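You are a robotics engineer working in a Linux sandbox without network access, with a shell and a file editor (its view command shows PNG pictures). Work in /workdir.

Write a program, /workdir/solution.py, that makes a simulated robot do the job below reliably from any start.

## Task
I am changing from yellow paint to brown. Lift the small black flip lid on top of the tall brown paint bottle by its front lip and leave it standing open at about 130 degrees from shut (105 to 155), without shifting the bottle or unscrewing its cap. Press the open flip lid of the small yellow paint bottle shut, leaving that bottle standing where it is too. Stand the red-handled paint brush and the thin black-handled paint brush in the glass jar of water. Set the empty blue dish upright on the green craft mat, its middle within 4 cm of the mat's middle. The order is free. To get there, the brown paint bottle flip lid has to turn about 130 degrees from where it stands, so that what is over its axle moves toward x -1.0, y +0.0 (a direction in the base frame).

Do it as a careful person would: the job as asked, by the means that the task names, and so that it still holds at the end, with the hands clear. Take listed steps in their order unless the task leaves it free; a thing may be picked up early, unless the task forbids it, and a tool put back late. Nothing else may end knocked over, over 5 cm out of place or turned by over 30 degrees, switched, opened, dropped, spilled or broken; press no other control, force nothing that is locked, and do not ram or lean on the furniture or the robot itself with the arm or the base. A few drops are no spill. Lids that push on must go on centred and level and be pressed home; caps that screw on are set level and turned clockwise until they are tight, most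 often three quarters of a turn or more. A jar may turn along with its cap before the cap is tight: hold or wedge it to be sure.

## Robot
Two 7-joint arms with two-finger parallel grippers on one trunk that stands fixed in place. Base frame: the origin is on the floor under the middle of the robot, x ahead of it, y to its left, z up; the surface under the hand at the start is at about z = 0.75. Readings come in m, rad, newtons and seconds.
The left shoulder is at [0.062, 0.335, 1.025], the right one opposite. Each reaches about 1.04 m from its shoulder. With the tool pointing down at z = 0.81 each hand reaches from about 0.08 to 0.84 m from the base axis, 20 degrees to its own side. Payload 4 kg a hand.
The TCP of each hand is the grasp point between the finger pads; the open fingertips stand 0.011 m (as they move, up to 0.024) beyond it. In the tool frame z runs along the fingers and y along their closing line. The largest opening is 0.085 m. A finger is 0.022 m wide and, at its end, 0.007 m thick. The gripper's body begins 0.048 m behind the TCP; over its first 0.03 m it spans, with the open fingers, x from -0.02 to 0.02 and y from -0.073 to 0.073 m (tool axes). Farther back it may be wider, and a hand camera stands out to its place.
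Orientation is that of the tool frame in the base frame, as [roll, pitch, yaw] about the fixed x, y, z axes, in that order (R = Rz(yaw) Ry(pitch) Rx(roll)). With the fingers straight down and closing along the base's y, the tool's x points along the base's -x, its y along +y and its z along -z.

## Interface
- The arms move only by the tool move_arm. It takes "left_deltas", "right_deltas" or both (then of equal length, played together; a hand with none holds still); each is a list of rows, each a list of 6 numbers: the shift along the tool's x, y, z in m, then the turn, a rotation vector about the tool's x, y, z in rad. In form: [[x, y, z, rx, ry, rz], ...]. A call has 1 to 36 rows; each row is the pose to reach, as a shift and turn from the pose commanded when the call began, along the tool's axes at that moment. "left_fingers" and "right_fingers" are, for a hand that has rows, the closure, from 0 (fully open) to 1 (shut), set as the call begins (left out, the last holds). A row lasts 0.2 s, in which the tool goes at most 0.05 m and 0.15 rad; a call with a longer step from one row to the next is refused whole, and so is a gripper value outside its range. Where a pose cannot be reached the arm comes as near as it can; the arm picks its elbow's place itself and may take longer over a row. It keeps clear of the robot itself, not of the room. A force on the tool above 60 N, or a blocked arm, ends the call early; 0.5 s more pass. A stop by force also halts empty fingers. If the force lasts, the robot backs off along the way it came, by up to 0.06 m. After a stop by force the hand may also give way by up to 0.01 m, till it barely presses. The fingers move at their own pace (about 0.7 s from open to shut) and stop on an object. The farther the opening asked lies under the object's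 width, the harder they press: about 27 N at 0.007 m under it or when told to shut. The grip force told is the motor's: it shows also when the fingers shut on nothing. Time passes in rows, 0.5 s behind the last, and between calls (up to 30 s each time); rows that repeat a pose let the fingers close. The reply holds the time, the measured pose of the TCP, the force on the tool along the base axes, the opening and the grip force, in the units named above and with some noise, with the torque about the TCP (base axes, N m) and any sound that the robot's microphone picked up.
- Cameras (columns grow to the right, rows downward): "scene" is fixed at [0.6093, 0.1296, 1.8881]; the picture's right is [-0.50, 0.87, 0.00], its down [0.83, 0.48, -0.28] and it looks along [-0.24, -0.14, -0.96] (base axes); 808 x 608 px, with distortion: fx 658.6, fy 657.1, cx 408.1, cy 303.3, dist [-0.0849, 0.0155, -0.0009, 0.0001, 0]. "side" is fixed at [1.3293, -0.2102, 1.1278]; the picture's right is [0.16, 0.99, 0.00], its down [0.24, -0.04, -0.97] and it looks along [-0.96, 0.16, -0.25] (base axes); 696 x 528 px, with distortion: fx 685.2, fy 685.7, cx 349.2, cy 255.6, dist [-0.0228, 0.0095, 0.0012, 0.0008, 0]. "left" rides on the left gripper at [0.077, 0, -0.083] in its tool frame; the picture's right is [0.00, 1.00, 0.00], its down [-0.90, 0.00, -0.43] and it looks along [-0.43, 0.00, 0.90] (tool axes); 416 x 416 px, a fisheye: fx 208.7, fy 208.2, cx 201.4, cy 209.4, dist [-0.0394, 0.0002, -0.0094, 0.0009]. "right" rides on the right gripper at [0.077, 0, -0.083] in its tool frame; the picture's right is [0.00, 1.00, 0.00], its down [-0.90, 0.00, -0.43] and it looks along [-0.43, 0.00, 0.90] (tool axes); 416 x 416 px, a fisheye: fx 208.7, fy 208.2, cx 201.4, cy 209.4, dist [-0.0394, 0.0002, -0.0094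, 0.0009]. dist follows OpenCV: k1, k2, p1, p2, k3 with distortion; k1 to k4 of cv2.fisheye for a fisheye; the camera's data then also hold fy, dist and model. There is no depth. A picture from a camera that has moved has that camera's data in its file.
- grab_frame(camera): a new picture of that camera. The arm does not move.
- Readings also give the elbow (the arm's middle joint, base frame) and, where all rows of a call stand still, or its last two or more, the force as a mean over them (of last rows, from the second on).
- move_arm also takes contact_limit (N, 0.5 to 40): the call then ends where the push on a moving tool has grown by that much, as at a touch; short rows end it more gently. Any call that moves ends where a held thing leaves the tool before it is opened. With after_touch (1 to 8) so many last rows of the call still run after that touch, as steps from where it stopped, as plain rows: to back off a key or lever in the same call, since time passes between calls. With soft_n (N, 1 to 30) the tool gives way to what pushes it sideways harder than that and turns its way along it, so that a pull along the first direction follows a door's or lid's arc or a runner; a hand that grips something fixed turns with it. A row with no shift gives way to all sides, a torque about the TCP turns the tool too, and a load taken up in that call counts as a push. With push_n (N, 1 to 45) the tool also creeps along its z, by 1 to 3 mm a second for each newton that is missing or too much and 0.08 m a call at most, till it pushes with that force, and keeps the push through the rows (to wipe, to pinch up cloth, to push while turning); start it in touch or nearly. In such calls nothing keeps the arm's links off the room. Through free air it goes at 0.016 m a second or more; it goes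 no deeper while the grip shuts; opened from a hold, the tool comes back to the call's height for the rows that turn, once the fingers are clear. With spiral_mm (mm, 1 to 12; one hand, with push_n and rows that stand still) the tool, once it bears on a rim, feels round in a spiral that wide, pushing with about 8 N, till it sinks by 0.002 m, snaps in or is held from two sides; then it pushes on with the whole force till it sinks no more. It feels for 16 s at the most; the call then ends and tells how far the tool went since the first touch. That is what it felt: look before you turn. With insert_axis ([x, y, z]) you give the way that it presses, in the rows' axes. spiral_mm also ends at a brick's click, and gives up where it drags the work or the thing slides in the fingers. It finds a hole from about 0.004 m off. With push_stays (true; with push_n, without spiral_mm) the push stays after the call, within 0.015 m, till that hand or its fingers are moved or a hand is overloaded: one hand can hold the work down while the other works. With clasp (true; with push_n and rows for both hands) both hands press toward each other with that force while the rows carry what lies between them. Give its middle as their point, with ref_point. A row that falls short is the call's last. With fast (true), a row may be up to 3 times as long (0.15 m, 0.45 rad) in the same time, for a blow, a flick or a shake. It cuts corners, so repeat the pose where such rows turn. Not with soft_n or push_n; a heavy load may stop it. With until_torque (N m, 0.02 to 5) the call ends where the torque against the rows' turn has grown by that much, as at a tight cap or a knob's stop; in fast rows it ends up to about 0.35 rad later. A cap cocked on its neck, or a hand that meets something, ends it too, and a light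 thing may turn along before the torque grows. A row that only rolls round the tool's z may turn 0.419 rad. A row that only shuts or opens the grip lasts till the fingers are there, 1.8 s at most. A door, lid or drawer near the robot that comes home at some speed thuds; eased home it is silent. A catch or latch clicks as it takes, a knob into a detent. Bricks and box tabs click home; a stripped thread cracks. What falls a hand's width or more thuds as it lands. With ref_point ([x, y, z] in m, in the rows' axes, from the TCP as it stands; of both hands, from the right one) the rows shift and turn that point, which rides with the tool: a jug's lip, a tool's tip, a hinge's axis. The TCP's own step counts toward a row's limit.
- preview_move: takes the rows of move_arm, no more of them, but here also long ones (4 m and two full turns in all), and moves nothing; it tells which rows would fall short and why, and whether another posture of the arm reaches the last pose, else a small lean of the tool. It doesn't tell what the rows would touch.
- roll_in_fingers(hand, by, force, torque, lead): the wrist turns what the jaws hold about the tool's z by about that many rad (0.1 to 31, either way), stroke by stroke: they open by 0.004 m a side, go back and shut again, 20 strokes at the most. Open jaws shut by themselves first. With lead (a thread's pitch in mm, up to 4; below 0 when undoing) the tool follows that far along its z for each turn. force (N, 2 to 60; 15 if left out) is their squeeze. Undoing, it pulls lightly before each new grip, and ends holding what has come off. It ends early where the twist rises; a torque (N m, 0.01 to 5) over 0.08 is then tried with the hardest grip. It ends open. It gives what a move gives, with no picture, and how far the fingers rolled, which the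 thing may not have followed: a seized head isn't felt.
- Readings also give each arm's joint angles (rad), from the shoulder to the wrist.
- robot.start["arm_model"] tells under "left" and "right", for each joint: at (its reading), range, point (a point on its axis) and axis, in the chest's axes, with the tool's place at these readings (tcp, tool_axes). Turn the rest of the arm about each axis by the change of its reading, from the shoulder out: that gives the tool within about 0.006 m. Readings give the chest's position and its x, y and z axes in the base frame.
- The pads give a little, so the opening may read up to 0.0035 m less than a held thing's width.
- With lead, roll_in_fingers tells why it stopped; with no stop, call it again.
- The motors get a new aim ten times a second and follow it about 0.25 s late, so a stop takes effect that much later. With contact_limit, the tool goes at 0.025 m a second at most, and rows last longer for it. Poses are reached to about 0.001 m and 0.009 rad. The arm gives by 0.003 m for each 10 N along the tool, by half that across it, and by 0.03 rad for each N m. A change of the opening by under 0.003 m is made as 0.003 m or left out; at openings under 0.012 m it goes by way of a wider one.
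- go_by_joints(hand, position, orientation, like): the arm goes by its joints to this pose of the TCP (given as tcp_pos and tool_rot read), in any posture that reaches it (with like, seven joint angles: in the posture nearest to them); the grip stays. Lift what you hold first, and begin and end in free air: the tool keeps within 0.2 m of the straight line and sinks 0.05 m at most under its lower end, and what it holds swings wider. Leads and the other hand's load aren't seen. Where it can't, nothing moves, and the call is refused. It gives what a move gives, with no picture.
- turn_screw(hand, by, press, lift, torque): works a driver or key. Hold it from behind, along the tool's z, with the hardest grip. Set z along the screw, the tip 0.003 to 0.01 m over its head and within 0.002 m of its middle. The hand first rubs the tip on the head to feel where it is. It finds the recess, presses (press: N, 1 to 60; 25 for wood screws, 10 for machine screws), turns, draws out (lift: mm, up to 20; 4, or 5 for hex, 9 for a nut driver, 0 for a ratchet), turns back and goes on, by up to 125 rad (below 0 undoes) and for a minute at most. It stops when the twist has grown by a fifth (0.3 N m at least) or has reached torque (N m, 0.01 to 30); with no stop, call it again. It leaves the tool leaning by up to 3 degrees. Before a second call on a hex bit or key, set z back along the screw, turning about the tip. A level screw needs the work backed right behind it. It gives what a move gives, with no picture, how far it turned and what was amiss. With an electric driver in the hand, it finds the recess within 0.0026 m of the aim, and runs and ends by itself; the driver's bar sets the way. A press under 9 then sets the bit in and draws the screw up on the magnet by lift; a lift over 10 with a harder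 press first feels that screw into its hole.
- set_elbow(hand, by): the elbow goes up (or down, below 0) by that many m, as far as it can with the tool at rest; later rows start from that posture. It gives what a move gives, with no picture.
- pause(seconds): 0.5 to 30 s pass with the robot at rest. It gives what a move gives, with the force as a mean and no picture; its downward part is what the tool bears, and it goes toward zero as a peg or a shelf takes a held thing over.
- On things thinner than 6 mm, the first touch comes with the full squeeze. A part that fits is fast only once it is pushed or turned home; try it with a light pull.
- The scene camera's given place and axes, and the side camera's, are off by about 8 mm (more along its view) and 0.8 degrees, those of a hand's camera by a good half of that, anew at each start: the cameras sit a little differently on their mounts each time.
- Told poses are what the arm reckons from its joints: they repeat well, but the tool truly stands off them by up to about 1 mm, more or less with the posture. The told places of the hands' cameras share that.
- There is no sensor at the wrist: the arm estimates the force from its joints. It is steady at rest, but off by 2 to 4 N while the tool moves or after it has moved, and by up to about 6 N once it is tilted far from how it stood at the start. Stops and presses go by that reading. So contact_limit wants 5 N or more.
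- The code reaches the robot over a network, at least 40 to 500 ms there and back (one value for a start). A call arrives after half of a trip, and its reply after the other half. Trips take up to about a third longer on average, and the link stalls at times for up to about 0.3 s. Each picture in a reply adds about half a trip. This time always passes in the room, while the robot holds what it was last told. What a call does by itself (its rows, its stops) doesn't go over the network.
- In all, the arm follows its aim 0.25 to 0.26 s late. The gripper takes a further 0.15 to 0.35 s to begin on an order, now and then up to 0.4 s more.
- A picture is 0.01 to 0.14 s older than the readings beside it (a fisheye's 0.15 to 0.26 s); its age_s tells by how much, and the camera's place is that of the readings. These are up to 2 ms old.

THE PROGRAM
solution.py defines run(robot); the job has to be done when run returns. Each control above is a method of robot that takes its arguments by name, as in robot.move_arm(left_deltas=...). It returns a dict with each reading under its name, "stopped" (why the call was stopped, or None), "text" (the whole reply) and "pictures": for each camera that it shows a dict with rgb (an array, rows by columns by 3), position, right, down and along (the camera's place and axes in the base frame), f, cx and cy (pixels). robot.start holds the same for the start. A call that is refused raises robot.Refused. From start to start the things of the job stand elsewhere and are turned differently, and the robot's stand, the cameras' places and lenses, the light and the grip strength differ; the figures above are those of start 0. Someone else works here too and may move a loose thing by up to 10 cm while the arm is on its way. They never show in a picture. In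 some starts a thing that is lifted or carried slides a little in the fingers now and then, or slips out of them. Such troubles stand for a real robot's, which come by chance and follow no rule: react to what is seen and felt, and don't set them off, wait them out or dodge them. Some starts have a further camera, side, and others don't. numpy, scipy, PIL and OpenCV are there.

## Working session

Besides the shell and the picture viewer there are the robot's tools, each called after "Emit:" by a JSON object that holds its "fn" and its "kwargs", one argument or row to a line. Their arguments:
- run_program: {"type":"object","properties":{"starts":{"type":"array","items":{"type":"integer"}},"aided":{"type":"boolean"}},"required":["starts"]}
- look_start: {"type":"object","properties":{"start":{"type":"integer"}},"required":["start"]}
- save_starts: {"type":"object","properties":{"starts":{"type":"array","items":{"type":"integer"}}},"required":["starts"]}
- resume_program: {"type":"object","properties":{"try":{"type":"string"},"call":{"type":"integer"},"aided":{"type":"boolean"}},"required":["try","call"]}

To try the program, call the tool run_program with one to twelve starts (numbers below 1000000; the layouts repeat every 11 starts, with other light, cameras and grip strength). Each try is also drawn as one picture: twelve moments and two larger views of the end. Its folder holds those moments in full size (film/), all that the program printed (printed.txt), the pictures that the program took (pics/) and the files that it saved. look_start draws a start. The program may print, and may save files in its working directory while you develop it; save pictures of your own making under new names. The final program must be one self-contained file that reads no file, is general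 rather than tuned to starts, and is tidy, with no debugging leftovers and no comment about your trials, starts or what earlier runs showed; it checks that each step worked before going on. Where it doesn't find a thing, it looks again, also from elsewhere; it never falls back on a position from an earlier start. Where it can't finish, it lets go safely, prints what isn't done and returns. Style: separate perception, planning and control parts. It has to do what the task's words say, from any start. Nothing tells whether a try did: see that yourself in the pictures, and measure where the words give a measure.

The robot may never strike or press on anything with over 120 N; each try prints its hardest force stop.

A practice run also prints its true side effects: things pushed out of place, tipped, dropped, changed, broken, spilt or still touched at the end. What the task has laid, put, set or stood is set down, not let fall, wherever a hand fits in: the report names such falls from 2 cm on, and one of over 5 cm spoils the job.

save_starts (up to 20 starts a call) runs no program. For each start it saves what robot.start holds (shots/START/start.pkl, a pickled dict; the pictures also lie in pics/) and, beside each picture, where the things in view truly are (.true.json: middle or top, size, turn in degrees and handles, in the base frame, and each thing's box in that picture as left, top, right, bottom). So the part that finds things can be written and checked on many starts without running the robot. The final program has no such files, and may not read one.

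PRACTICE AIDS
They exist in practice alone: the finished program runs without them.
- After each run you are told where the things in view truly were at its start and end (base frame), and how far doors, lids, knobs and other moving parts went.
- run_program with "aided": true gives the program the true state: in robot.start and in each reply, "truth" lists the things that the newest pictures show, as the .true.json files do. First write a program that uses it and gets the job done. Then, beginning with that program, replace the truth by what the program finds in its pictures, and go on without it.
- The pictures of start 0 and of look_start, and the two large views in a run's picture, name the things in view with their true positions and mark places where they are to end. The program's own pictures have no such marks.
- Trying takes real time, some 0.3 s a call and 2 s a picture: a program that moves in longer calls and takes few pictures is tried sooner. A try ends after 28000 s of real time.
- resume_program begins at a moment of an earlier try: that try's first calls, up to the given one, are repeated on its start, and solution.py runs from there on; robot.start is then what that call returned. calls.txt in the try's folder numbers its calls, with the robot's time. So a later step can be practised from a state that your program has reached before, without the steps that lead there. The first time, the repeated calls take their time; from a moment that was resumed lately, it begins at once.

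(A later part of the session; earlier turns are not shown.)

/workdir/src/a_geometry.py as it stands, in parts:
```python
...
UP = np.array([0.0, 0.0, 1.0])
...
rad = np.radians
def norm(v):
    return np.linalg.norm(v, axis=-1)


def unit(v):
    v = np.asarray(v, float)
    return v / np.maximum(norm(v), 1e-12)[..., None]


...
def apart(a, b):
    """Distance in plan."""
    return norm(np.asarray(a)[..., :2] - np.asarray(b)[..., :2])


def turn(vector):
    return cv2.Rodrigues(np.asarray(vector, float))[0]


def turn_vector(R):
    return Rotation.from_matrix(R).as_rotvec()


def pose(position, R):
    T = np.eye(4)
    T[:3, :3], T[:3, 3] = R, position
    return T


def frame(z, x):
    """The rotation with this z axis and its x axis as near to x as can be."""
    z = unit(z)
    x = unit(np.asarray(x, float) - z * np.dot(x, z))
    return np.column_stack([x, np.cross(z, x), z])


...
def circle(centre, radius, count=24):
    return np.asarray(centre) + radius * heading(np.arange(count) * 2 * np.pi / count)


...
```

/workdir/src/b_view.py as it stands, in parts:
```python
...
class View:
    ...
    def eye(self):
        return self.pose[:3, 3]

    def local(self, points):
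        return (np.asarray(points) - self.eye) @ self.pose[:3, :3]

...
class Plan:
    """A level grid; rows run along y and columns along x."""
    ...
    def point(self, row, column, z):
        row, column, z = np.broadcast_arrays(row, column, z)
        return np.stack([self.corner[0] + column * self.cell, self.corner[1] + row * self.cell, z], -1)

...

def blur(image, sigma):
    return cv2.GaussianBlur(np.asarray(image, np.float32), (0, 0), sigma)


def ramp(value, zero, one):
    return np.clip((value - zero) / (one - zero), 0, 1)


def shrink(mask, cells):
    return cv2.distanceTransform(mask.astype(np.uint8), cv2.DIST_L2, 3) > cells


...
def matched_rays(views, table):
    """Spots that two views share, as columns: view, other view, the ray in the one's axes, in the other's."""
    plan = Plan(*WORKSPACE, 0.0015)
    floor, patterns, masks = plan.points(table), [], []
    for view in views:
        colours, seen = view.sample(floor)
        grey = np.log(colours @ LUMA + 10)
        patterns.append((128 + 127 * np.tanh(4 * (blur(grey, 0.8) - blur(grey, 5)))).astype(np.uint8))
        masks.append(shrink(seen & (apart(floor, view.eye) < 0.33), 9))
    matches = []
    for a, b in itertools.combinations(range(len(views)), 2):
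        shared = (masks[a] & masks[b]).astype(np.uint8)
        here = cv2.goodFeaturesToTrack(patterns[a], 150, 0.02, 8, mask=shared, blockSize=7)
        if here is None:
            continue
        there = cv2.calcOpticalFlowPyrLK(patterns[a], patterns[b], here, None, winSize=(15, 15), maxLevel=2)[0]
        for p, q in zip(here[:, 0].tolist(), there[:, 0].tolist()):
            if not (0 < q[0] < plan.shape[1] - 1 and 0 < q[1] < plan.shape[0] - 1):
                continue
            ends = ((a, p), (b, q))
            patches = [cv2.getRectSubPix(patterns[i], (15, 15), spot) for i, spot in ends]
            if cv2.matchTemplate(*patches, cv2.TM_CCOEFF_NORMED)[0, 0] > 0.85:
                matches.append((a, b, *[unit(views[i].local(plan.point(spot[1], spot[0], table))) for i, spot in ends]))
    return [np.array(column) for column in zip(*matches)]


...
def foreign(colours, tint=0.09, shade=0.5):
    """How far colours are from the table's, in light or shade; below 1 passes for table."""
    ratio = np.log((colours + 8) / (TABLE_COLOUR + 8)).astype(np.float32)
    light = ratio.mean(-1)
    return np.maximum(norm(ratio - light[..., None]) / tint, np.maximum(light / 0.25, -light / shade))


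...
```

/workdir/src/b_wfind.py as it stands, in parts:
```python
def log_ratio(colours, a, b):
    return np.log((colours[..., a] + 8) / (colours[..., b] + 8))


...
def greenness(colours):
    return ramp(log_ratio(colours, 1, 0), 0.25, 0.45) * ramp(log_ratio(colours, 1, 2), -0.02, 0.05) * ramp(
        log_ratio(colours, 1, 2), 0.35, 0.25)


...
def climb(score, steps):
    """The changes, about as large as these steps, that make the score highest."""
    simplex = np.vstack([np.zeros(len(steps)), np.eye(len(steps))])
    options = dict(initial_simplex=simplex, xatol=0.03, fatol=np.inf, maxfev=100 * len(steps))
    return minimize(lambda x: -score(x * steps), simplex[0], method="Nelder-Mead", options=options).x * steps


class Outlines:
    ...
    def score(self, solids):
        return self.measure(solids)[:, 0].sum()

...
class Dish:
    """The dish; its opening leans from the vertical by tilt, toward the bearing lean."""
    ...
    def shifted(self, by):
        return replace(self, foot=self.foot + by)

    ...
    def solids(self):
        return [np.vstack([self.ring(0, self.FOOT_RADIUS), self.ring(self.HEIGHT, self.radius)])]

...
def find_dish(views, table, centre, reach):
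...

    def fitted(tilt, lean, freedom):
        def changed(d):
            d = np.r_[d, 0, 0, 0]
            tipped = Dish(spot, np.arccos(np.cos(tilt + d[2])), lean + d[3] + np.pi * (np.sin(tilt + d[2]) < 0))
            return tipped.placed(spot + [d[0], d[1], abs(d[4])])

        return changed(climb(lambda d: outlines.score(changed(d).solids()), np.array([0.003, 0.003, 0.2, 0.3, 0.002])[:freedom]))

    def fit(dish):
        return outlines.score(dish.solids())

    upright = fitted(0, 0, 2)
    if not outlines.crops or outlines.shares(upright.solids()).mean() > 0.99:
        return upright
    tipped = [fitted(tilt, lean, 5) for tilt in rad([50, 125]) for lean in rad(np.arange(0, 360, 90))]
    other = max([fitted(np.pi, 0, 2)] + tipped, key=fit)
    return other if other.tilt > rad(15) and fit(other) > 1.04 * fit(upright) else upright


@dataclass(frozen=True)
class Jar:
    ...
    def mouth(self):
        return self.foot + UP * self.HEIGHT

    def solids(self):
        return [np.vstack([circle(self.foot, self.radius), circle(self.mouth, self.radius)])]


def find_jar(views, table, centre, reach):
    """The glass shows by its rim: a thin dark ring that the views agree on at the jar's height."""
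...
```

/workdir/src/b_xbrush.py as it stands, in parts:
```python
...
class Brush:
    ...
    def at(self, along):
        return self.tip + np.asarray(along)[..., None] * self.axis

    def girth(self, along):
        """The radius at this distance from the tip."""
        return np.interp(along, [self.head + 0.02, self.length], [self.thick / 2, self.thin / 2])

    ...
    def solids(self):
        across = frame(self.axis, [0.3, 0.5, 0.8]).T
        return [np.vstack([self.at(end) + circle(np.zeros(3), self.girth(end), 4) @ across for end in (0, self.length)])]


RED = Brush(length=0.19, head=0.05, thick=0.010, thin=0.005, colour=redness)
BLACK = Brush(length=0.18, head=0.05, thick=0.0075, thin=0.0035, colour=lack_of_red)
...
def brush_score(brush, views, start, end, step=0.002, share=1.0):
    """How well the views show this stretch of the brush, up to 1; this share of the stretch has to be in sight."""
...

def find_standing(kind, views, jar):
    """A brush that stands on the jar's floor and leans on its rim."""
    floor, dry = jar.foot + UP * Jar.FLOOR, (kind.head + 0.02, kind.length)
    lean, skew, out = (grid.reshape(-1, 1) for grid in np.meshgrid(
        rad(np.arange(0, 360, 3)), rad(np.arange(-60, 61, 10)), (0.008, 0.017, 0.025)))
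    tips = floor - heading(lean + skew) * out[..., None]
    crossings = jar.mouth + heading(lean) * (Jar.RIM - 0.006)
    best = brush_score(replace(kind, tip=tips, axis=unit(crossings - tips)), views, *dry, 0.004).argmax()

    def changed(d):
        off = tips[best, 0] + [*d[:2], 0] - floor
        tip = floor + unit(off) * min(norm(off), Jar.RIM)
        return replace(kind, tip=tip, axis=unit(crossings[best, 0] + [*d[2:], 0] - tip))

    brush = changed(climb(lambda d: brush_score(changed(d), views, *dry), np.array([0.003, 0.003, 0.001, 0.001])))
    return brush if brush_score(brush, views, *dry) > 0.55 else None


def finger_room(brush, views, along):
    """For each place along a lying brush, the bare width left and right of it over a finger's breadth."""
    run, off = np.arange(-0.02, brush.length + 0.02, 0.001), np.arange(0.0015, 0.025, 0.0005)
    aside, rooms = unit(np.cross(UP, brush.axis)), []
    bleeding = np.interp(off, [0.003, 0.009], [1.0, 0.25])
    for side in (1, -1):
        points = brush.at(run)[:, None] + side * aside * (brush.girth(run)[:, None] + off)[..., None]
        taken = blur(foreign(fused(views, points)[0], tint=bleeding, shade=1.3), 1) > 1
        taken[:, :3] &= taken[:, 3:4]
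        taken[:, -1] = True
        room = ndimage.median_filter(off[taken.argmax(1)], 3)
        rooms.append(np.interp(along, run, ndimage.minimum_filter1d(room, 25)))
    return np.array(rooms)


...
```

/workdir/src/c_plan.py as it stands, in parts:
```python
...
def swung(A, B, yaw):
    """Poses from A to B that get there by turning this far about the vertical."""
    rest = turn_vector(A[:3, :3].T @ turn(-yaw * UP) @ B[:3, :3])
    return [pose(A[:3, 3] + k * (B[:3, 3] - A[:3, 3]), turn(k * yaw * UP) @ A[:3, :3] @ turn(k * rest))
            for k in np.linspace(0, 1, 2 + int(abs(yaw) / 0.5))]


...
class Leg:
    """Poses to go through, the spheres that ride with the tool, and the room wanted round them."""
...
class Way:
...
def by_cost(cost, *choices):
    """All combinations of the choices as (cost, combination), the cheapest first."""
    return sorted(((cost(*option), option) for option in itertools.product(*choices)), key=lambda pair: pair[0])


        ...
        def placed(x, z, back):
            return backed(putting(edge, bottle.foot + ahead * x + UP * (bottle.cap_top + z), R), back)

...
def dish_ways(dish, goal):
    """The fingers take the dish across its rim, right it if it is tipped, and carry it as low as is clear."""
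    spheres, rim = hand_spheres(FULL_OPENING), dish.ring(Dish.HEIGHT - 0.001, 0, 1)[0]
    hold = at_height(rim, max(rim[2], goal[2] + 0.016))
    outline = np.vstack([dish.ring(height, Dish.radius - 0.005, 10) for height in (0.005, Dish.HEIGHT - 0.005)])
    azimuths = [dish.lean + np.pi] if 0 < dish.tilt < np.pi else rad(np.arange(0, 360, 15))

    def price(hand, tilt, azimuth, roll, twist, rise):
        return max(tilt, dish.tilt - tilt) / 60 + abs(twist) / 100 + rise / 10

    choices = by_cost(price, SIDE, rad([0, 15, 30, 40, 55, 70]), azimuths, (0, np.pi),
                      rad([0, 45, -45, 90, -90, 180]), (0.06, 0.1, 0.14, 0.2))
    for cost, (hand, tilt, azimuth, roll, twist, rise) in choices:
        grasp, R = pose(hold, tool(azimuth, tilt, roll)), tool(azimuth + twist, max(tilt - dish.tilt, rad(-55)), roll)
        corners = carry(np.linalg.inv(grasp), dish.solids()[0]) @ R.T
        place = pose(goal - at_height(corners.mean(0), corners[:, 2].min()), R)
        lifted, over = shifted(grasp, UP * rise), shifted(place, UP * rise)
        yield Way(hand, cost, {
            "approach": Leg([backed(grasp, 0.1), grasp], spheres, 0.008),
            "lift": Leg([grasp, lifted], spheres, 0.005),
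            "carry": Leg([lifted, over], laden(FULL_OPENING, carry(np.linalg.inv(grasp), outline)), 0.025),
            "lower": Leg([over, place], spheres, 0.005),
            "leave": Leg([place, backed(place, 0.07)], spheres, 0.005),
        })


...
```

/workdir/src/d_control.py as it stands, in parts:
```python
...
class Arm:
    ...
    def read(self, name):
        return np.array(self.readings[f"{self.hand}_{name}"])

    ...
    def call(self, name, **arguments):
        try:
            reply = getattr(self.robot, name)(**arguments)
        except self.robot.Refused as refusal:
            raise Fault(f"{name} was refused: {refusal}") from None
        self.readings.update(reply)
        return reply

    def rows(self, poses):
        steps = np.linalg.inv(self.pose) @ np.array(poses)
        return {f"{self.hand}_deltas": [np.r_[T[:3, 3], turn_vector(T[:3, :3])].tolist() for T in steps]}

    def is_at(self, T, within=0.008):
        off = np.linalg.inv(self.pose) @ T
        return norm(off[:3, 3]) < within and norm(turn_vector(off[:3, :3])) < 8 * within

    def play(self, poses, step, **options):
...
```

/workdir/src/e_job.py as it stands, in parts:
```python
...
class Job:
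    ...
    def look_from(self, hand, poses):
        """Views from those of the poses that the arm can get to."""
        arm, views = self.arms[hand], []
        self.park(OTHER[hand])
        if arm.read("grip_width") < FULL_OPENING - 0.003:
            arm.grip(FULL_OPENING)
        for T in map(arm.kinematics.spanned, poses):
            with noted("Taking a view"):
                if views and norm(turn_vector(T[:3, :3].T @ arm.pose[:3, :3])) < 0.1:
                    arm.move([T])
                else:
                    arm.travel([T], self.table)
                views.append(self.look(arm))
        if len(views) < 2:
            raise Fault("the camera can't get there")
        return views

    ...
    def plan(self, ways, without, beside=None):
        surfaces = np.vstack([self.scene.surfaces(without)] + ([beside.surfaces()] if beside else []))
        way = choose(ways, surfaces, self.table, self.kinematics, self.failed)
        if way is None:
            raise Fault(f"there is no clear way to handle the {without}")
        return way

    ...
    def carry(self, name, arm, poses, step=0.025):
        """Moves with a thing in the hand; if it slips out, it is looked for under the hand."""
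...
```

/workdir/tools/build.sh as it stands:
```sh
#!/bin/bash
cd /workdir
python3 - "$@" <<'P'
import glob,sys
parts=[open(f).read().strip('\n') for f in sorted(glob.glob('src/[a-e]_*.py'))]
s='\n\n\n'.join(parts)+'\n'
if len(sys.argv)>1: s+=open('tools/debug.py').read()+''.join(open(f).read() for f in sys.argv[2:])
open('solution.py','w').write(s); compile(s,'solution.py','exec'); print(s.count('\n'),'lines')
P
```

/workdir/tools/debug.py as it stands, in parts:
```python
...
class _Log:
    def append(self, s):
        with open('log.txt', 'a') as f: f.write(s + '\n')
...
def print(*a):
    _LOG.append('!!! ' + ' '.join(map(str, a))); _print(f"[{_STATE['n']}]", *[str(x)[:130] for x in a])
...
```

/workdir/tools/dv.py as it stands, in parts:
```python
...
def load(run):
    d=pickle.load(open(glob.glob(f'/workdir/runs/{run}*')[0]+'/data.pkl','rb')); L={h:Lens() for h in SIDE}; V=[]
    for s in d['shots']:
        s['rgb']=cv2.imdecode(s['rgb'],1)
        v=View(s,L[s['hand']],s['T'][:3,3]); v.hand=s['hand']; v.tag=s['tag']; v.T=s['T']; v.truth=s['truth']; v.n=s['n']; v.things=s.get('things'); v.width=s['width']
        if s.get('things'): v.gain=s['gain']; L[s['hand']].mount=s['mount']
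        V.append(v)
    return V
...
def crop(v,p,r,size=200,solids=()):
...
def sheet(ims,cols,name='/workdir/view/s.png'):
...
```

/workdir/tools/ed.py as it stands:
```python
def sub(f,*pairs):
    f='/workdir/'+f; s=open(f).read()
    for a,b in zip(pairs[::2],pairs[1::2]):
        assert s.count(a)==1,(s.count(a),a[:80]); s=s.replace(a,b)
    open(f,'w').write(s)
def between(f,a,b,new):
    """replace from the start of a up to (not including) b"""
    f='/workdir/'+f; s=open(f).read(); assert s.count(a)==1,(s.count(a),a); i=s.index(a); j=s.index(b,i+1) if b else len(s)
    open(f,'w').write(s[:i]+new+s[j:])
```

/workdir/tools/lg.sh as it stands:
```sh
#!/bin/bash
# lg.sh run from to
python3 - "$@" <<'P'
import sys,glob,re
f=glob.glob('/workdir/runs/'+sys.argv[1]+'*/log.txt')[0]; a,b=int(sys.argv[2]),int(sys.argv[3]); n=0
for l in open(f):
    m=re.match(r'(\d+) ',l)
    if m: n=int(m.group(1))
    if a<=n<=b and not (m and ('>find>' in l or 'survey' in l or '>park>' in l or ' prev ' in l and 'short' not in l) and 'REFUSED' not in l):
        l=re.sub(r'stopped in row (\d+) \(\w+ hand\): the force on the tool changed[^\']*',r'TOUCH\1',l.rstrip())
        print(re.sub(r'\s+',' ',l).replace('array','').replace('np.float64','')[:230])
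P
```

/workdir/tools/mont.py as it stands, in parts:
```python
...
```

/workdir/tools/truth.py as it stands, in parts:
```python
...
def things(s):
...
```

```bash
cd /workdir; grep "^350 " runs/024_start119/log.txt; cat > /tmp/s1.py <<'P'
exec(open('/workdir/tools/dv.py').read())
V=load('024_start124')
W=[v for v in V if 441<v.n<462 and 'is_standing' in v.tag]
print([v.n for v in W], [v.eye for v in W])
jar=Jar(np.array([0.5455,-0.336,0.7504]))
W2=[v for v in V if 587<v.n and 'is_standing' in v.tag][:4]
sheet([crop(v,jar.mouth,0.09,330) for v in W+W2],4)
P
python3 /tmp/s1.py
```

```text
350 t771 r prev stand_brush>take_brush>begin>travel>reaches [ 0.4593 -0.0689  1.0008] F[-1.7  1.9 -0.8] w0.0848 ['right hand would fall short: row 20, 21, 22, 23, 24, 25, 30, 31, 32, 33, 34, 35 (row 20: joint 6, 7 at its end (1 is at the shoulder); short by 0.003 ']
[445, 448, 451, 454] [array([ 0.5436, -0.4035,  1.0776]), array([ 0.473 , -0.2937,  1.0784]), array([ 0.5439, -0.3436,  1.0782]), array([ 0.6128, -0.2932,  1.078 ])]
```

View /workdir/view/s.png

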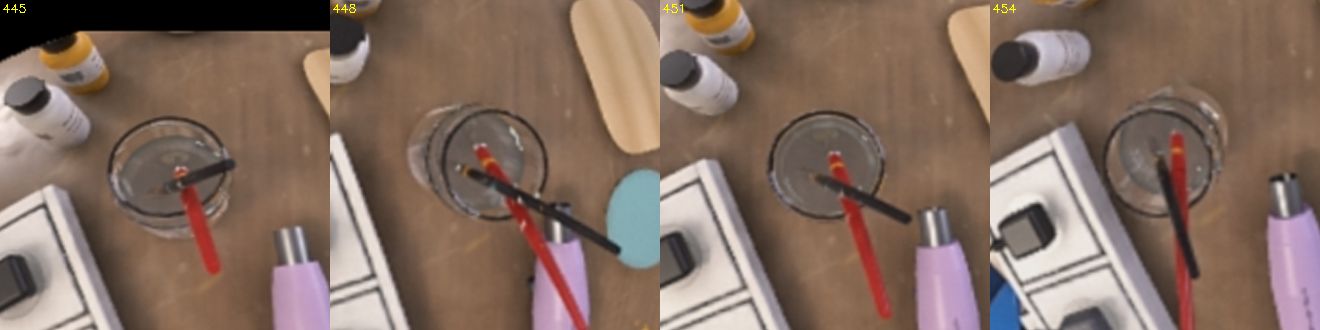

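```bash
cd /workdir; cat > /tmp/e2.py <<'P'
import sys; sys.path.insert(0,'/workdir/tools')
from ed import *
between('src/b_xbrush.py','def find_standing(','def finger_room','''def find_standing(kind, views, jar):
    """A brush that stands on the jar's floor and comes out of its mouth."""
    floor, dry = jar.foot + UP * Jar.FLOOR, (kind.head + 0.02, kind.length)
    guesses = np.array(list(itertools.product(disc(floor, Jar.RIM - 0.003, 0.007), disc(jar.mouth, Jar.RIM - 0.003, 0.0025))))

    def through_mouth(tip, crossing):
        return replace(kind, tip=tip, axis=unit(crossing - tip))

    def refined(tip, crossing):
        def changed(d):
            off = tip + [*d[:2], 0] - floor
            return through_mouth(floor + unit(off) * min(norm(off), Jar.RIM), crossing + [*d[2:], 0])

        return changed(climb(lambda d: brush_score(changed(d), views, *dry), np.array([0.003, 0.003, 0.001, 0.001])))

    scores = brush_score(through_mouth(guesses[:, :1], guesses[:, 1:]), views, *dry, 0.008)
    brush = max((refined(*guess) for guess in guesses[np.argsort(-scores)[:3]]), key=lambda fit: brush_score(fit, views, *dry))
    return brush if brush_score(brush, views, *dry) > 0.55 else None


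''')
sub('src/b_view.py','''def blur(image, sigma):''','''def disc(centre, radius, cell):
    points = Plan(centre, radius, cell).points(centre[2]).reshape(-1, 3)
    return points[apart(points, centre) < radius]


def blur(image, sigma):''')
P
python3 /tmp/e2.py
cat > /tmp/s2.py <<'P'
exec(open('/workdir/tools/dv.py').read())
import inspect
src=open('/workdir/src/b_xbrush.py').read(); i=src.index('def find_standing'); j=src.index('def finger_room')
exec(src[i:j].replace('return brush if brush_score(brush, views, *dry) > 0.55 else None','return brush, brush_score(brush, views, *dry)'))
for run in sys.argv[1:]:
    V=load(run); W=[v for v in V if 'is_standing>find' in v.tag]
    out=[]
    t0=time.time()
    for i in range(0,len(W)-3,4):
        G=W[i:i+4]
        if G[-1].n-G[0].n>14: continue
        jar=find_jar(G,0.7504,G[0].things['jar']['foot'],0.2)
        if not jar: continue
        out.append('%d:%.2f/%.2f'%(G[0].n,*[find_standing(k,G,jar)[1] for k in (RED,BLACK)]))
    print(run,' '.join(out),'%.1fs'%((time.time()-t0)/max(1,2*len(out))),flush=True)
P
nproc; ls runs | grep -E '^(017|018|019|024)' | xargs -n 2 -P 4 python3 /tmp/s2.py
```

```text
2
019_start114 285:-0.02/0.23 330:0.97/0.20 372:0.96/0.25 417:0.97/0.97 3.6s
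019_start116 325:0.01/0.13 370:0.94/0.20 412:0.94/0.25 458:0.94/0.94 3.8s
018_start109 239:0.00/0.14 284:0.94/0.16 325:0.94/0.16 364:0.94/0.15 410:0.94/0.96 3.5s
018_start102 239:-0.00/0.12 278:0.00/0.15 306:-0.01/0.16 351:0.94/0.14 393:0.94/0.14 439:0.94/0.95 3.7s
019_start115 238:-0.02/0.12 283:0.96/0.12 325:0.96/0.15 371:0.96/0.95 3.7s
019_start113 326:-0.02/0.11 371:0.95/0.15 413:0.95/0.13 458:0.91/0.93 3.1s
018_start104 239:-0.01/0.14 284:0.94/0.09 326:0.94/0.18 371:0.94/0.91 2.6s
019_start117 468:-0.01/0.12 507:-0.01/0.12 566:0.92/0.16 607:0.93/0.16 656:0.93/0.17 703:0.92/0.93 3.4s
019_start118 380:-0.02/0.12 425:0.94/0.15 466:0.93/0.13 505:0.93/0.15 550:0.93/0.87 3.6s
024_start122 240:-0.00/0.21 286:0.94/0.19 327:0.94/0.14 366:0.94/0.27 411:0.95/0.92 3.4s
024_start120 238:-0.01/0.22 283:0.94/0.21 325:0.94/0.23 366:0.94/0.22 411:0.94/0.93 4.2s
024_start124 276:0.00/0.14 321:0.95/0.12 358:0.95/0.13 400:0.95/0.13 445:0.88/0.97 3.4s
024_start123 239:0.02/0.15 284:0.97/0.15 326:0.97/0.16 372:0.89/0.94 2.9s
024_start119 238:-0.03/0.13 283:1.00/0.16 325:1.00/0.16 353:0.99/0.15 399:0.91/0.97 2.7s
024_start121 240:-0.01/0.19 286:0.93/0.21 328:0.94/0.19 367:0.93/0.19 413:0.87/0.77 2.4sTraceback (most recent call last):
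  File "/tmp/s2.py", line 6, in <module>
    V=load(run); W=[v for v in V if 'is_standing>find' in v.tag]
  File "<string>", line 10, in load
FileNotFoundError: [Errno 2] No such file or directory: '/workdir/runs/017_start105/data.pkl'
Traceback (most recent call last):
  File "/tmp/s2.py", line 6, in <module>
    V=load(run); W=[v for v in V if 'is_standing>find' in v.tag]
  File "<string>", line 10, in load
FileNotFoundError: [Errno 2] No such file or directory: '/workdir/runs/017_start102/data.pkl'
Traceback (most recent call last):
  File "/tmp/s2.py", line 6, in <module>
    V=load(run); W=[v for v in V if 'is_standing>find' in v.tag]
  File "<string>", line 10, in load
FileNotFoundError: [Errno 2] No such file or directory: '/workdir/runs/017_start109/data.pkl'
Traceback (most recent call last):
  File "/tmp/s2.py", line 6, in <module>
    V=load(run); W=[v for v in V if 'is_standing>find' in v.tag]
  File "<string>", line 10, in load
FileNotFoundError: [Errno 2] No such file or directory: '/workdir/runs/017_start107/data.pkl'
Traceback (most recent call last):
  File "/tmp/s2.py", line 6, in <module>
    V=load(run); W=[v for v in V if 'is_standing>find' in v.tag]
  File "<string>", line 10, in load
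FileNotFoundError: [Errno 2] No such file or directory: '/workdir/runs/017_start111/data.pkl'
```

```bash
cd /workdir; for f in runs/01[5-9]*/log.txt runs/02*/log.txt; do if grep -q "slipped out" $f; then echo "== $f"; grep -B1 -A45 "slipped out" $f | grep -E "left the tool|# find (red|black|dish)|best_pinch|# plan" | head -6 | sed 's/array//g' | cut -c1-170; fi; done
```

```text
== runs/016_start102/log.txt
366 t705 r move stand_brush>lay_clear>carry>move [ 0.767  -0.2241  0.8937] F[-0.1  0.5 -1. ] w0.0 ['stopped in row 7 (right hand): the held thing left the tool; the comma
== runs/018_start102/log.txt
272 t518 r move stand_brush>carry>move [ 0.6618 -0.3319  0.9259] F[-0.2  0.3 -0.7] w0.0 ['heard: thud', 'stopped in row 8 (right hand): the held thing left the tool; the 
   # find red brush {'tip': ([ 0.6605, -0.2295,  0.7543]), 'axis': ([-0.0097, -1.    ,  0.    ])} (2s)
   # best_pinch 0.124 open 0.0193 off -0.0002 slack 0.0110 (0s)
   # plan right cost 0.006 z0 [ 0.  0. -1.] end [ 0.533 -0.381  0.902] z [ 0.25  0.89 -0.37] (2s)
   # find red brush {'tip': ([ 0.6608, -0.2295,  0.7543]), 'axis': ([-0.0125, -0.9999,  0.    ])} (3s)
   # best_pinch 0.124 open 0.0193 off -0.0002 slack 0.0110 (0s)
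== runs/018_start109/log.txt
358 t682 r move stand_brush>carry>move [ 0.6249 -0.0335  0.886 ] F[-0.8 -0.8 -0.5] w0.0 ['heard: thud', 'stopped in row 6 (right hand): the held thing left the tool; the 
   # find black brush {'tip': ([0.5223, 0.0185, 0.755 ]), 'axis': ([ 0.8446, -0.5355,  0.    ])} (5s)
   # best_pinch 0.156 open 0.0151 off 0.0006 slack 0.0095 (0s)
   # plan right cost 0.008 z0 [ 0.  0. -1.] end [ 0.44  -0.307  0.933] z [-0.04 -0.93 -0.37] (10s)
   # best_pinch 0.156 open 0.0151 off 0.0006 slack 0.0095 (0s)
== runs/019_start117/log.txt
501 t880 r move stand_brush>carry>move [ 0.5622 -0.2823  0.8837] F[ 1.4 -1.5  0.4] w0.0 ['heard: thud', 'stopped in row 6 (right hand): the held thing left the tool; the 
   # find red brush {'tip': ([ 0.5623, -0.1455,  0.7542]), 'axis': ([ 0.0336, -0.9994,  0.    ])} (5s)
   # best_pinch 0.156 open 0.0144 off -0.0020 slack 0.0040 (0s)
   # plan right cost 0.000 z0 [ 0.  0. -1.] end [ 0.433 -0.251  0.932] z [-0.21 -0.9  -0.37] (1s)
   # best_pinch 0.156 open 0.0142 off -0.0021 slack 0.0035 (0s)
== runs/019_start118/log.txt
499 t927 r move stand_brush>carry>move [ 0.6907 -0.0852  0.8619] F[-0.6  1.   0.7] w0.0 ['stopped in row 5 (right hand): the held thing left the tool; the commanded pose 
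   # find black brush {'tip': ([0.6098, 0.0035, 0.7548]), 'axis': ([ 0.683 , -0.7304,  0.    ])} (2s)
   # best_pinch 0.124 open 0.0175 off 0.0000 slack 0.0120 (0s)
   # plan right cost 0.021 z0 [ 0.  0. -1.] end [ 0.48  -0.324  0.898] z [-0.28 -0.92 -0.26] (16s)
   # best_pinch 0.124 open 0.0175 off 0.0000 slack 0.0120 (0s)
== runs/022_start118/log.txt
87 t173 r move move_dish>carry>move [ 0.5302 -0.1561  0.8787] F[-0.5  0.9  0.2] w0.0603 ['stopped in row 11 (right hand): the held thing left the tool; the commanded pose
   # find dish {'foot': ([ 0.532 , -0.1618,  0.7506])} (0s)
   # plan left cost 0.010 z0 [ 0.  0. -1.] end [0.454 0.249 0.851] z [ 0.  0. -1.] (1s)
   # find dish {'foot': ([ 0.5322, -0.1621,  0.7506])} (0s)
   # plan right cost 0.010 z0 [ 0.  0. -1.] end [0.454 0.249 0.851] z [ 0.  0. -1.] (2s)
== runs/024_start121/log.txt
361 t731 r move stand_brush>carry>move [ 0.5641 -0.0426  0.9153] F[ 0.6 -0.8 -2. ] w0.0 ['heard: thud', 'stopped in row 8 (right hand): the held thing left the tool; the 
   # find black brush {'tip': ([ 0.4784, -0.0897,  0.7538]), 'axis': ([0.8388, 0.5444, 0.    ])} (6s)
   # best_pinch 0.124 open 0.0175 off 0.0000 slack 0.0120 (0s)
   # plan right cost 0.023 z0 [ 0.  0. -1.] end [ 0.394 -0.27   0.897] z [ 0.05 -0.96 -0.26] (70s)
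   # best_pinch 0.124 open 0.0175 off 0.0000 slack 0.0120 (0s)
== runs/024_start122/log.txt
360 t703 r move stand_brush>carry>move [ 0.6396 -0.093   0.8891] F[-1.4 -0.8 -1. ] w0.0 ['stopped in row 6 (right hand): the held thing left the tool; the commanded pose 
   # find black brush {'tip': ([ 0.5483, -0.0452,  0.7545]), 'axis': ([ 0.8839, -0.4677,  0.    ])} (2s)
   # best_pinch 0.124 open 0.0175 off 0.0000 slack 0.0120 (0s)
   # plan right cost 0.018 z0 [ 0.  0. -1.] end [ 0.446 -0.343  0.902] z [-0.43 -0.82 -0.37] (43s)
   # best_pinch 0.124 open 0.0175 off 0.0000 slack 0.0120 (0s)
```

```bash
cd /workdir; tools/build.sh; awk 'length>120 {print FILENAME":"FNR": "length}' src/*.py | wc -l; grep -nE '^.{121,}$' src/*.py | cut -c1-190; python3 -m pyflakes solution.py 2>&1 | head
```

```text
1807 lines
12
src/b_view.py:257:    raised = ramp(blur(unlike.sum(0, where=near) / np.maximum(near.sum(0), 1), 2), 0.42, 0.54) * (foreign(mosaic.colours) > 1)
src/b_wfind.py:125:        return carry(pose(self.foot, turn([0, 0, self.lean]) @ turn([0, self.tilt, 0])), circle(UP * height, radius, count))
src/b_wfind.py:156:        return changed(climb(lambda d: outlines.score(changed(d).solids()), np.array([0.003, 0.003, 0.2, 0.3, 0.002])[:freedom]))
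src/b_wfind.py:194:        weight = shrink(seen, Jar.RIM / plan.cell) * ramp(apart(points, view.eye) / (view.eye[2] - points[..., 2]), 1.2, 0.5)
src/b_xbrush.py:32:        return [np.vstack([self.at(end) + circle(np.zeros(3), self.girth(end), 4) @ across for end in (0, self.length)])]
src/b_xbrush.py:86:        if score > 0.15 and all(apart(brush.tip, other.tip) > 0.025 or brush.axis @ other.axis < 0.95 for other in best):
src/b_xbrush.py:126:    guesses = np.array(list(itertools.product(disc(floor, Jar.RIM - 0.003, 0.007), disc(jar.mouth, Jar.RIM - 0.003, 0.0025))))
src/b_xbrush.py:139:    brush = max((refined(*guess) for guess in guesses[np.argsort(-scores)[:3]]), key=lambda fit: brush_score(fit, views, *dry))
src/c_plan.py:81:        return self.hand == other.hand and all(norm(turn_vector(A[:3, :3].T @ B[:3, :3])) < 0.35 for A, B in zip(*pairs))
src/c_plan.py:165:    choices = by_cost(lambda off, tilt: abs(off) / 60 + abs(tilt - rad(78)) / 30, rad(np.arange(-90, 91, 6)), rad([78, 66, 86]))
src/c_plan.py:301:            "carry": Leg(swung(lifted, over, yaw), spheres, 0.02), "lower": Leg([over, shifted(place, UP * 0.01)], spheres, 0.012),
src/d_control.py:92:        if self.call("move_arm", **self.rows([shifted(self.pose, by * (k + 1) / count) for k in range(count)]))["stopped"]:
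python3.13: No module named pyflakes
```

```bash
cd /workdir; cat > /tmp/t1.py <<'P'
import pickle,glob,sys
for r in sorted(glob.glob('/workdir/runs/01[89]*')+glob.glob('/workdir/runs/022*')):
    try: S=pickle.load(open(r+'/data.pkl','rb'))['shots']
    except Exception: continue
    first={}
    for s in S:
        for k,t in s['truth'].items(): first.setdefault(k,t)
    last=S[-1]['truth']; out=[]
    for k in last:
        a,b=first[k],last[k]
        d=sum((x-y)**2 for x,y in zip(a['centre'],b['centre']))**.5
        dt=(b.get('turn',0) or 0)-(a.get('turn',0) or 0)
        if (d>0.0015 or abs(dt)>1.5) and not any(w in k for w in ('flat paint','round paint','blue mix','flip lid','bare')): out.append(f"{k}: {d*1000:.0f}mm {dt:.0f}deg")
    print(r[-12:],out)
print(last['brown paint bottle cap'])
P
python3 /tmp/t1.py
```

```text
018_start102 ['wooden bee: 47mm 0deg']
018_start104 ['brown paint bottle cap: 2mm 0deg', 'brown paint bottle: 2mm 0deg']
018_start109 ['brown paint bottle cap: 4mm 0deg', 'brown paint bottle: 4mm 0deg', 'wooden bee: 91mm 0deg']
019_start113 ['brown paint bottle cap: 2mm 0deg', 'brown paint bottle: 2mm 0deg', 'white paint bottle cap: 3mm 0deg', 'white paint bottle: 3mm 0deg', 'wooden bee: 47mm 0deg']
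019_start114 ['brown paint bottle cap: 2mm 0deg', 'brown paint bottle: 2mm 0deg', 'wooden bee: 47mm 0deg']
019_start115 ['yellow paint bottle cap: 2mm 0deg', 'yellow paint bottle: 2mm 0deg']
019_start116 ['brown paint bottle cap: 2mm 0deg', 'brown paint bottle: 2mm 0deg', 'wooden bee: 47mm 0deg']
019_start117 ['brown paint bottle cap: 9mm 0deg', 'brown paint bottle: 9mm 0deg', 'wooden bee: 91mm 0deg']
019_start118 ['brown paint bottle cap: 7mm 0deg', 'brown paint bottle: 7mm 0deg', 'wooden bee: 91mm 0deg']
022_start113 ['brown paint bottle cap: 2mm 0deg', 'brown paint bottle: 2mm 0deg']
022_start116 ['brown paint bottle cap: 2mm 0deg', 'brown paint bottle: 2mm 0deg']
022_start117 []
022_start118 []
{'name': 'brown paint bottle cap', 'centre': [0.587, 0.052, 0.889], 'size': [0.027, 0.026, 0.014], 'yaw': 90.0, 'tilt': 0, 'foot_top_z': [0.882, 0.896]}
```

```bash
cd /workdir; sed -i "s/'turn'/'yaw'/g" /tmp/t1.py; python3 /tmp/t1.py | sed "s/, 'wooden bee[^']*'//; s/'wooden bee[^']*'//"; grep -n -A1 "TRUE.*white" runs/019_start113/log.txt | cut -c1-220
```

```text
018_start102 []
018_start104 ['brown paint bottle cap: 2mm 0deg', 'brown paint bottle: 2mm 0deg']
018_start109 ['brown paint bottle cap: 4mm -1deg', 'brown paint bottle: 4mm -1deg']
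019_start113 ['brown paint bottle cap: 2mm -1deg', 'brown paint bottle: 2mm -1deg', 'white paint bottle cap: 3mm 0deg', 'white paint bottle: 3mm 0deg']
019_start114 ['brown paint bottle cap: 2mm -4deg', 'brown paint bottle: 2mm -4deg']
019_start115 ['brush water jar: 1mm 358deg', 'yellow paint bottle cap: 2mm -1deg', 'yellow paint bottle: 2mm -1deg']
019_start116 ['brush water jar: 1mm 2deg', 'brown paint bottle cap: 2mm -1deg', 'brown paint bottle: 2mm -1deg']
019_start117 ['brown paint bottle cap: 9mm -3deg', 'brown paint bottle: 9mm -3deg']
019_start118 ['brown paint bottle cap: 7mm 3deg', 'brown paint bottle: 7mm 3deg']
022_start113 ['brown paint bottle cap: 2mm 0deg', 'brown paint bottle: 2mm 0deg']
022_start116 ['brown paint bottle cap: 2mm 0deg', 'brown paint bottle: 2mm 0deg']
022_start117 []
022_start118 []
{'name': 'brown paint bottle cap', 'centre': [0.587, 0.052, 0.889], 'size': [0.027, 0.026, 0.014], 'yaw': 90.0, 'tilt': 0, 'foot_top_z': [0.882, 0.896]}
118:      TRUE white~tle [0.487, -0.244, 0.795] 0; white~cap [0.487, -0.244, 0.835] 0; white~lid [0.487, -0.244, 0.846] -0.0
119-179 t320 r move move_dish>move [ 0.5741 -0.2296  0.777 ] F[ 0.4 -0.4 -1.4] w0.0851 
120:      TRUE blue ~ish [0.574, -0.231, 0.764] 0; white~tle [0.487, -0.244, 0.794] 0; white~lid [0.488, -0.244, 0.846] -0.0
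121-      HELD blue  [-4. -0. 13.] tilt 0
```

```bash
cd /workdir; tools/lg.sh 019_start113 128 200 | cut -c1-200; echo; tools/lg.sh 024_start124 128 185 | cut -c1-200
```

```text
 TRUE bare ~tag [0.735, -0.165, 0.752] 0
 # find dish {'foot': ([ 0.6049, -0.2442, 0.7493])} (0s)
 # plan right cost 0.014 z0 [ 0.18 0.18 -0.97] end [0.489 0.287 0.847] z [ 0.18 0.18 -0.97] (2s)
134 t256 r move move_dish>begin>travel>rise>move [ 0.6485 -0.2661 1.0004] F[-0.3 0.8 0.2] w0.0851
135 t258 r go_b move_dish>begin>travel>swing [ 0.5867 -0.2629 1.0021] F[-0.2 1.1 0.1] w0.0851
137 t260 r move move_dish>begin>travel>move [ 0.5878 -0.2623 0.8735] F[-0.8 0.4 0.6] w0.0851
 TRUE blue ~ish [0.575, -0.231, 0.764] 0; bare ~tag [0.705, -0.085, 0.752] 0
140 t266 r move move_dish>move [ 0.6045 -0.2438 0.777 ] F[-1.1 -0.4 0.6] w0.0851
 TRUE bare ~tag [0.735, -0.165, 0.752] 0; bare ~tag [0.705, -0.085, 0.752] 0
 HELD flat [13. 64. 28.] tilt 90
 HELD blue [-15. -30. 9.] tilt 0
141 t268 r move move_dish>take>grip [ 0.6044 -0.2437 0.7768] F[-1.5 -0.2 0.6] w0.0605
142 right move_arm move_dish>take>grip REFUSED move_arm was refused: -0.0011764705882351123 is not a number from 0 to 1
!!! Trying to set the dish on the mat: move_arm was refused: -0.0011764705882351123 is not a number from 0 to 1
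 TRUE bare ~tag [0.735, -0.165, 0.752] 0
143 t268 r move withdraw>withdraw>move [ 0.5945 -0.2536 0.8253] F[ 0. -1.3 -1. ] w0.0605
144 t270 r move withdraw>withdraw>rise>move [ 0.5954 -0.2536 1.002 ] F[-0.9 0.5 -0.7] w0.0605
 # find mat {'foot': ([0.502 , 0.3 , 0.7493])} (0s)
 # find dish {'foot': ([ 0.5746, -0.2303, 0.7493])} (0s)
 # plan right cost 0.026 z0 [-0.07 0.25 -0.97] end [0.493 0.284 0.847] z [ 0.13 0.22 -0.97] (4s)
173 t309 r move move_dish>begin>travel>rise>move [ 0.6488 -0.2668 1.0007] F[ 0.4 0.9 -0.8] w0.0851
174 t312 r go_b move_dish>begin>travel>swing [ 0.5809 -0.2553 1.0022] F[ 1.3 0.1 -0.6] w0.0851
176 t314 r move move_dish>begin>travel>move [ 0.5821 -0.2553 0.8727] F[ 0.4 0.4 -0.2] w0.0851
 TRUE white~tle [0.487, -0.244, 0.795] 0; white~cap [0.487, -0.244, 0.835] 0; white~lid [0.487, -0.244, 0.846] -0.0
179 t320 r move move_dish>move [ 0.5741 -0.2296 0.777 ] F[ 0.4 -0.4 -1.4] w0.0851
 TRUE blue ~ish [0.574, -0.231, 0.764] 0; white~tle [0.487, -0.244, 0.794] 0; white~lid [0.488, -0.244, 0.846] -0.0
 HELD blue [-4. -0. 13.] tilt 0
 HELD yello [56. 59. 30.] tilt 0
180 t321 r move move_dish>take>grip [ 0.574 -0.2302 0.7776] F[ 0.1 -0.7 0.2] w0.0707
 TRUE blue ~ish [0.516, 0.204, 0.905] 0
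 HELD blue [-3. 1. 12.] tilt 0
181 t326 r move move_dish>carry>move [0.5151 0.2046 0.9177] F[-1.5 -0.8 -1.5] w0.0707
 TRUE blue ~ish [0.504, 0.3, 0.792] 0
 HELD blue [-3. 1. 12.] tilt 0
182 t329 r move move_dish>carry>move [0.5031 0.2998 0.8045] F[-0.7 0.8 -2.3] w0.0707
 TRUE blue ~ish [0.503, 0.3, 0.766] 0
 HELD blue [-3. 0. 13.] tilt 0
183 t333 r move move_dish>feel [0.5026 0.3001 0.779 ] F[0.2 0.1 0.9] w0.0707 ["TOUCH16's line, as far along as "]
184 t334 r move move_dish>release>grip [0.5026 0.3001 0.7789] F[0.2 0.1 0.5] w0.0851
185 t335 r move withdraw>withdraw>move [0.4958 0.2887 0.8274] F[-1.6 -0.1 0.4] w0.0851
186 t337 r move withdraw>withdraw>rise>move [0.4902 0.2808 1.0018] F[ 0.7 0.4 -0.6] w0.0851
 # find mat {'foot': ([0.502 , 0.3 , 0.7493])} (0s)

 # find dish {'foot': ([ 0.6055, -0.2448, 0.7504])} (1s)
 # plan right cost 0.014 z0 [ 0.22 0.13 -0.97] end [0.486 0.291 0.848] z [ 0.22 0.13 -0.97] (2s)
134 t269 r move move_dish>begin>travel>rise>move [ 0.6486 -0.2668 1.0014] F[ 0.6 -1.5 1.7] w0.0852
135 t271 r go_b move_dish>begin>travel>swing [ 0.5831 -0.2576 1.0029] F[ 0. -1.2 1.3] w0.0852
137 t273 r move move_dish>begin>travel>move [ 0.5829 -0.2585 0.8742] F[-0.4 0.8 1.9] w0.0852
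138 t277 r move move_dish>move [ 0.5999 -0.2481 0.808 ] F[-0.4 -1.8 2.6] w0.0852
!!! Trying to set the dish on the mat: the dish has moved
141 t279 r move withdraw>withdraw>move [ 0.5876 -0.255 0.8565] F[ 1.2 -0.9 1.2] w0.0852
142 t281 r move withdraw>withdraw>rise>move [ 0.5878 -0.2551 1.0037] F[-0.3 -0.5 2.5] w0.0852
 # find mat {'foot': ([0.502 , 0.3 , 0.7504])} (0s)
 # find dish {'foot': ([ 0.5758, -0.2388, 0.7504])} (1s)
 # plan right cost 0.026 z0 [-0.07 0.25 -0.97] end [0.493 0.284 0.848] z [ 0.13 0.22 -0.97] (4s)
170 t321 r move move_dish>begin>travel>rise>move [ 0.6489 -0.2674 1.0014] F[ 0.9 -1.4 0.9] w0.0852
171 t324 r go_b move_dish>begin>travel>swing [ 0.582 -0.2639 1.0034] F[-0.3 0. 0.6] w0.0852
173 t326 r move move_dish>begin>travel>move [ 0.5829 -0.2632 0.8745] F[-1.8 0.2 1.7] w0.0852
174 t329 r move move_dish>move [ 0.5775 -0.2456 0.8069] F[-1.9 -1.1 0.8] w0.0852
177 t332 r move move_dish>move [ 0.5749 -0.2389 0.778 ] F[ 0.1 -0.3 1.4] w0.0852
178 t334 r move move_dish>take>grip [ 0.575 -0.239 0.7784] F[ 0.8 -0.1 2. ] w0.0716
179 t339 r move move_dish>carry>move [0.5158 0.2023 0.9186] F[-1.4 -0.7 0.7] w0.0716
180 t342 r move move_dish>carry>move [0.5016 0.2999 0.8056] F[-0.5 -0.7 0.3] w0.0716
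181 t346 r move move_dish>feel [0.5023 0.3004 0.7808] F[-0.8 -1.3 3.1] w0.0716 ["TOUCH14's line, as far along as "]
182 t347 r move move_dish>release>grip [0.5024 0.3004 0.7808] F[-0.9 -1.2 2.6] w0.0852
183 t348 r move withdraw>withdraw>move [0.4957 0.2889 0.8286] F[ 0.3 -0.2 0.5] w0.0852
184 t350 r move withdraw>withdraw>rise>move [0.4841 0.2724 1.0033] F[-0.8 -0.6 3.3] w0.0852
```

```bash
cd /workdir; cat > /tmp/e3.py <<'P'
import sys; sys.path.insert(0,'/workdir/tools')
from ed import *
sub('src/b_view.py','''    raised = ramp(blur(unlike.sum(0, where=near) / np.maximum(near.sum(0), 1), 2), 0.42, 0.54) * (foreign(mosaic.colours) > 1)
''','''    discord = blur(unlike.sum(0, where=near) / np.maximum(near.sum(0), 1), 2)
    raised = ramp(discord, 0.42, 0.54) * (foreign(mosaic.colours) > 1)
''','''                matches.append((a, b, *[unit(views[i].local(plan.point(spot[1], spot[0], table))) for i, spot in ends]))
''','''                rays = [unit(views[i].local(plan.point(spot[1], spot[0], table))) for i, spot in ends]
                matches.append((a, b, *rays))
''')
sub('src/b_wfind.py','''        return carry(pose(self.foot, turn([0, 0, self.lean]) @ turn([0, self.tilt, 0])), circle(UP * height, radius, count))
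''','''        standing = pose(self.foot, turn([0, 0, self.lean]) @ turn([0, self.tilt, 0]))
        return carry(standing, circle(UP * height, radius, count))
''','''    def fitted(tilt, lean, freedom):
        def changed(d):
            d = np.r_[d, 0, 0, 0]
            tipped = Dish(spot, np.arccos(np.cos(tilt + d[2])), lean + d[3] + np.pi * (np.sin(tilt + d[2]) < 0))
            return tipped.placed(spot + [d[0], d[1], abs(d[4])])

        return changed(climb(lambda d: outlines.score(changed(d).solids()), np.array([0.003, 0.003, 0.2, 0.3, 0.002])[:freedom]))

    def fit(dish):
        return outlines.score(dish.solids())
''','''    def fit(dish):
        return outlines.score(dish.solids())

    def fitted(tilt, lean, freedom):
        def changed(d):
            d = np.r_[d, 0, 0, 0]
            tipped = Dish(spot, np.arccos(np.cos(tilt + d[2])), lean + d[3] + np.pi * (np.sin(tilt + d[2]) < 0))
            return tipped.placed(spot + [d[0], d[1], abs(d[4])])

        return changed(climb(lambda d: fit(changed(d)), np.array([0.003, 0.003, 0.2, 0.3, 0.002])[:freedom]))
''','''        weight = shrink(seen, Jar.RIM / plan.cell) * ramp(apart(points, view.eye) / (view.eye[2] - points[..., 2]), 1.2, 0.5)
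''','''        slant = apart(points, view.eye) / (view.eye[2] - points[..., 2])
        weight = shrink(seen, Jar.RIM / plan.cell) * ramp(slant, 1.2, 0.5)
''','''    return ramp(log_ratio(colours, 1, 0), 0.25, 0.45) * ramp(log_ratio(colours, 1, 2), -0.02, 0.05) * ramp(
        log_ratio(colours, 1, 2), 0.35, 0.25)
''','''    over_blue = log_ratio(colours, 1, 2)
    return ramp(log_ratio(colours, 1, 0), 0.25, 0.45) * ramp(over_blue, -0.02, 0.05) * ramp(over_blue, 0.35, 0.25)
''')
sub('src/b_xbrush.py','''        across = frame(self.axis, [0.3, 0.5, 0.8]).T
        return [np.vstack([self.at(end) + circle(np.zeros(3), self.girth(end), 4) @ across for end in (0, self.length)])]
''','''        section = circle(np.zeros(3), 1, 4) @ frame(self.axis, [0.3, 0.5, 0.8]).T
        return [np.vstack([self.at(end) + self.girth(end) * section for end in (0, self.length)])]
''','''        if score > 0.15 and all(apart(brush.tip, other.tip) > 0.025 or brush.axis @ other.axis < 0.95 for other in best):
''','''        is_new = all(apart(brush.tip, other.tip) > 0.025 or brush.axis @ other.axis < 0.95 for other in best)
        if score > 0.15 and is_new:
''','''    floor, dry = jar.foot + UP * Jar.FLOOR, (kind.head + 0.02, kind.length)
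    guesses = np.array(list(itertools.product(disc(floor, Jar.RIM - 0.003, 0.007), disc(jar.mouth, Jar.RIM - 0.003, 0.0025))))
''','''    floor, inside = jar.foot + UP * Jar.FLOOR, Jar.RIM - 0.003
    guesses = np.array(list(itertools.product(disc(floor, inside, 0.007), disc(jar.mouth, inside, 0.0025))))

    def fit(brush, step=0.002):
        return brush_score(brush, views, kind.head + 0.02, kind.length, step)
''','''brush_score(changed(d), views, *dry), np.array([0.003, 0.003, 0.001, 0.001])))

    scores = brush_score(through_mouth(guesses[:, :1], guesses[:, 1:]), views, *dry, 0.008)
    brush = max((refined(*guess) for guess in guesses[np.argsort(-scores)[:3]]), key=lambda fit: brush_score(fit, views, *dry))
    return brush if brush_score(brush, views, *dry) > 0.55 else None
''','''fit(changed(d)), np.array([0.003, 0.003, 0.001, 0.001])))

    scores = fit(through_mouth(guesses[:, :1], guesses[:, 1:]), 0.008)
    best = max((refined(*guess) for guess in guesses[np.argsort(-scores)[:3]]), key=fit)
    return best if fit(best) > 0.55 else None
''')
sub('src/c_plan.py','''        return self.hand == other.hand and all(norm(turn_vector(A[:3, :3].T @ B[:3, :3])) < 0.35 for A, B in zip(*pairs))
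''','''        return self.hand == other.hand and all(angle_between(A, B) < 0.35 for A, B in zip(*pairs))
''','''    choices = by_cost(lambda off, tilt: abs(off) / 60 + abs(tilt - rad(78)) / 30, rad(np.arange(-90, 91, 6)), rad([78, 66, 86]))
    for cost, (off, tilt) in choices:
''','''
    def price(off, tilt):
        return abs(off) / 60 + abs(tilt - rad(78)) / 30

    for cost, (off, tilt) in by_cost(price, rad(np.arange(-90, 91, 6)), rad([78, 66, 86])):
''','''            "carry": Leg(swung(lifted, over, yaw), spheres, 0.02), "lower": Leg([over, shifted(place, UP * 0.01)], spheres, 0.012),
''','''            "carry": Leg(swung(lifted, over, yaw), spheres, 0.02),
            "lower": Leg([over, shifted(place, UP * 0.01)], spheres, 0.012),
''','(0.06, 0.1, 0.14, 0.2))\n    for cost, (hand, tilt','(0.06, 0.08, 0.1, 0.14, 0.2))\n    for cost, (hand, tilt')
sub('src/a_geometry.py','''def pose(position, R):''','''def angle_between(A, B):
    """How far two poses are turned from each other."""
    return norm(turn_vector(A[:3, :3].T @ B[:3, :3]))


def pose(position, R):''')
sub('src/d_control.py','''        if self.call("move_arm", **self.rows([shifted(self.pose, by * (k + 1) / count) for k in range(count)]))["stopped"]:
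''','''        aims = [shifted(self.pose, by * (k + 1) / count) for k in range(count)]
        if self.call("move_arm", **self.rows(aims))["stopped"]:
''','''        off = np.linalg.inv(self.pose) @ T
        return norm(off[:3, 3]) < within and norm(turn_vector(off[:3, :3])) < 8 * within
''','''        return norm(T[:3, 3] - self.pose[:3, 3]) < within and angle_between(self.pose, T) < 8 * within
''')
sub('src/e_job.py','norm(turn_vector(T[:3, :3].T @ arm.pose[:3, :3])) < 0.1','angle_between(T, arm.pose) < 0.1')
P
python3 /tmp/e3.py; tools/build.sh; grep -nE '^.{121,}$' solution.py; python3 - <<'P'
import ast,re
s=open('/workdir/solution.py').read(); t=ast.parse(s)
names=set()
for n in ast.walk(t):
    if isinstance(n,(ast.FunctionDef,ast.ClassDef)): names.add(n.name)
    if isinstance(n,ast.Assign):
        for x in ast.walk(n):
            if isinstance(x,ast.Name) and isinstance(x.ctx,ast.Store): names.add(x.id)
            if isinstance(x,ast.Attribute) and isinstance(x.ctx,ast.Store): names.add(x.attr)
    if isinstance(n,(ast.Import,ast.ImportFrom)):
        for a in n.names: names.add(a.asname or a.name)
print([n for n in names if len(re.findall(r'\b'+re.escape(n)+r'\b',s))<2])
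P
```

```text
1824 lines
['__getitem__']
```

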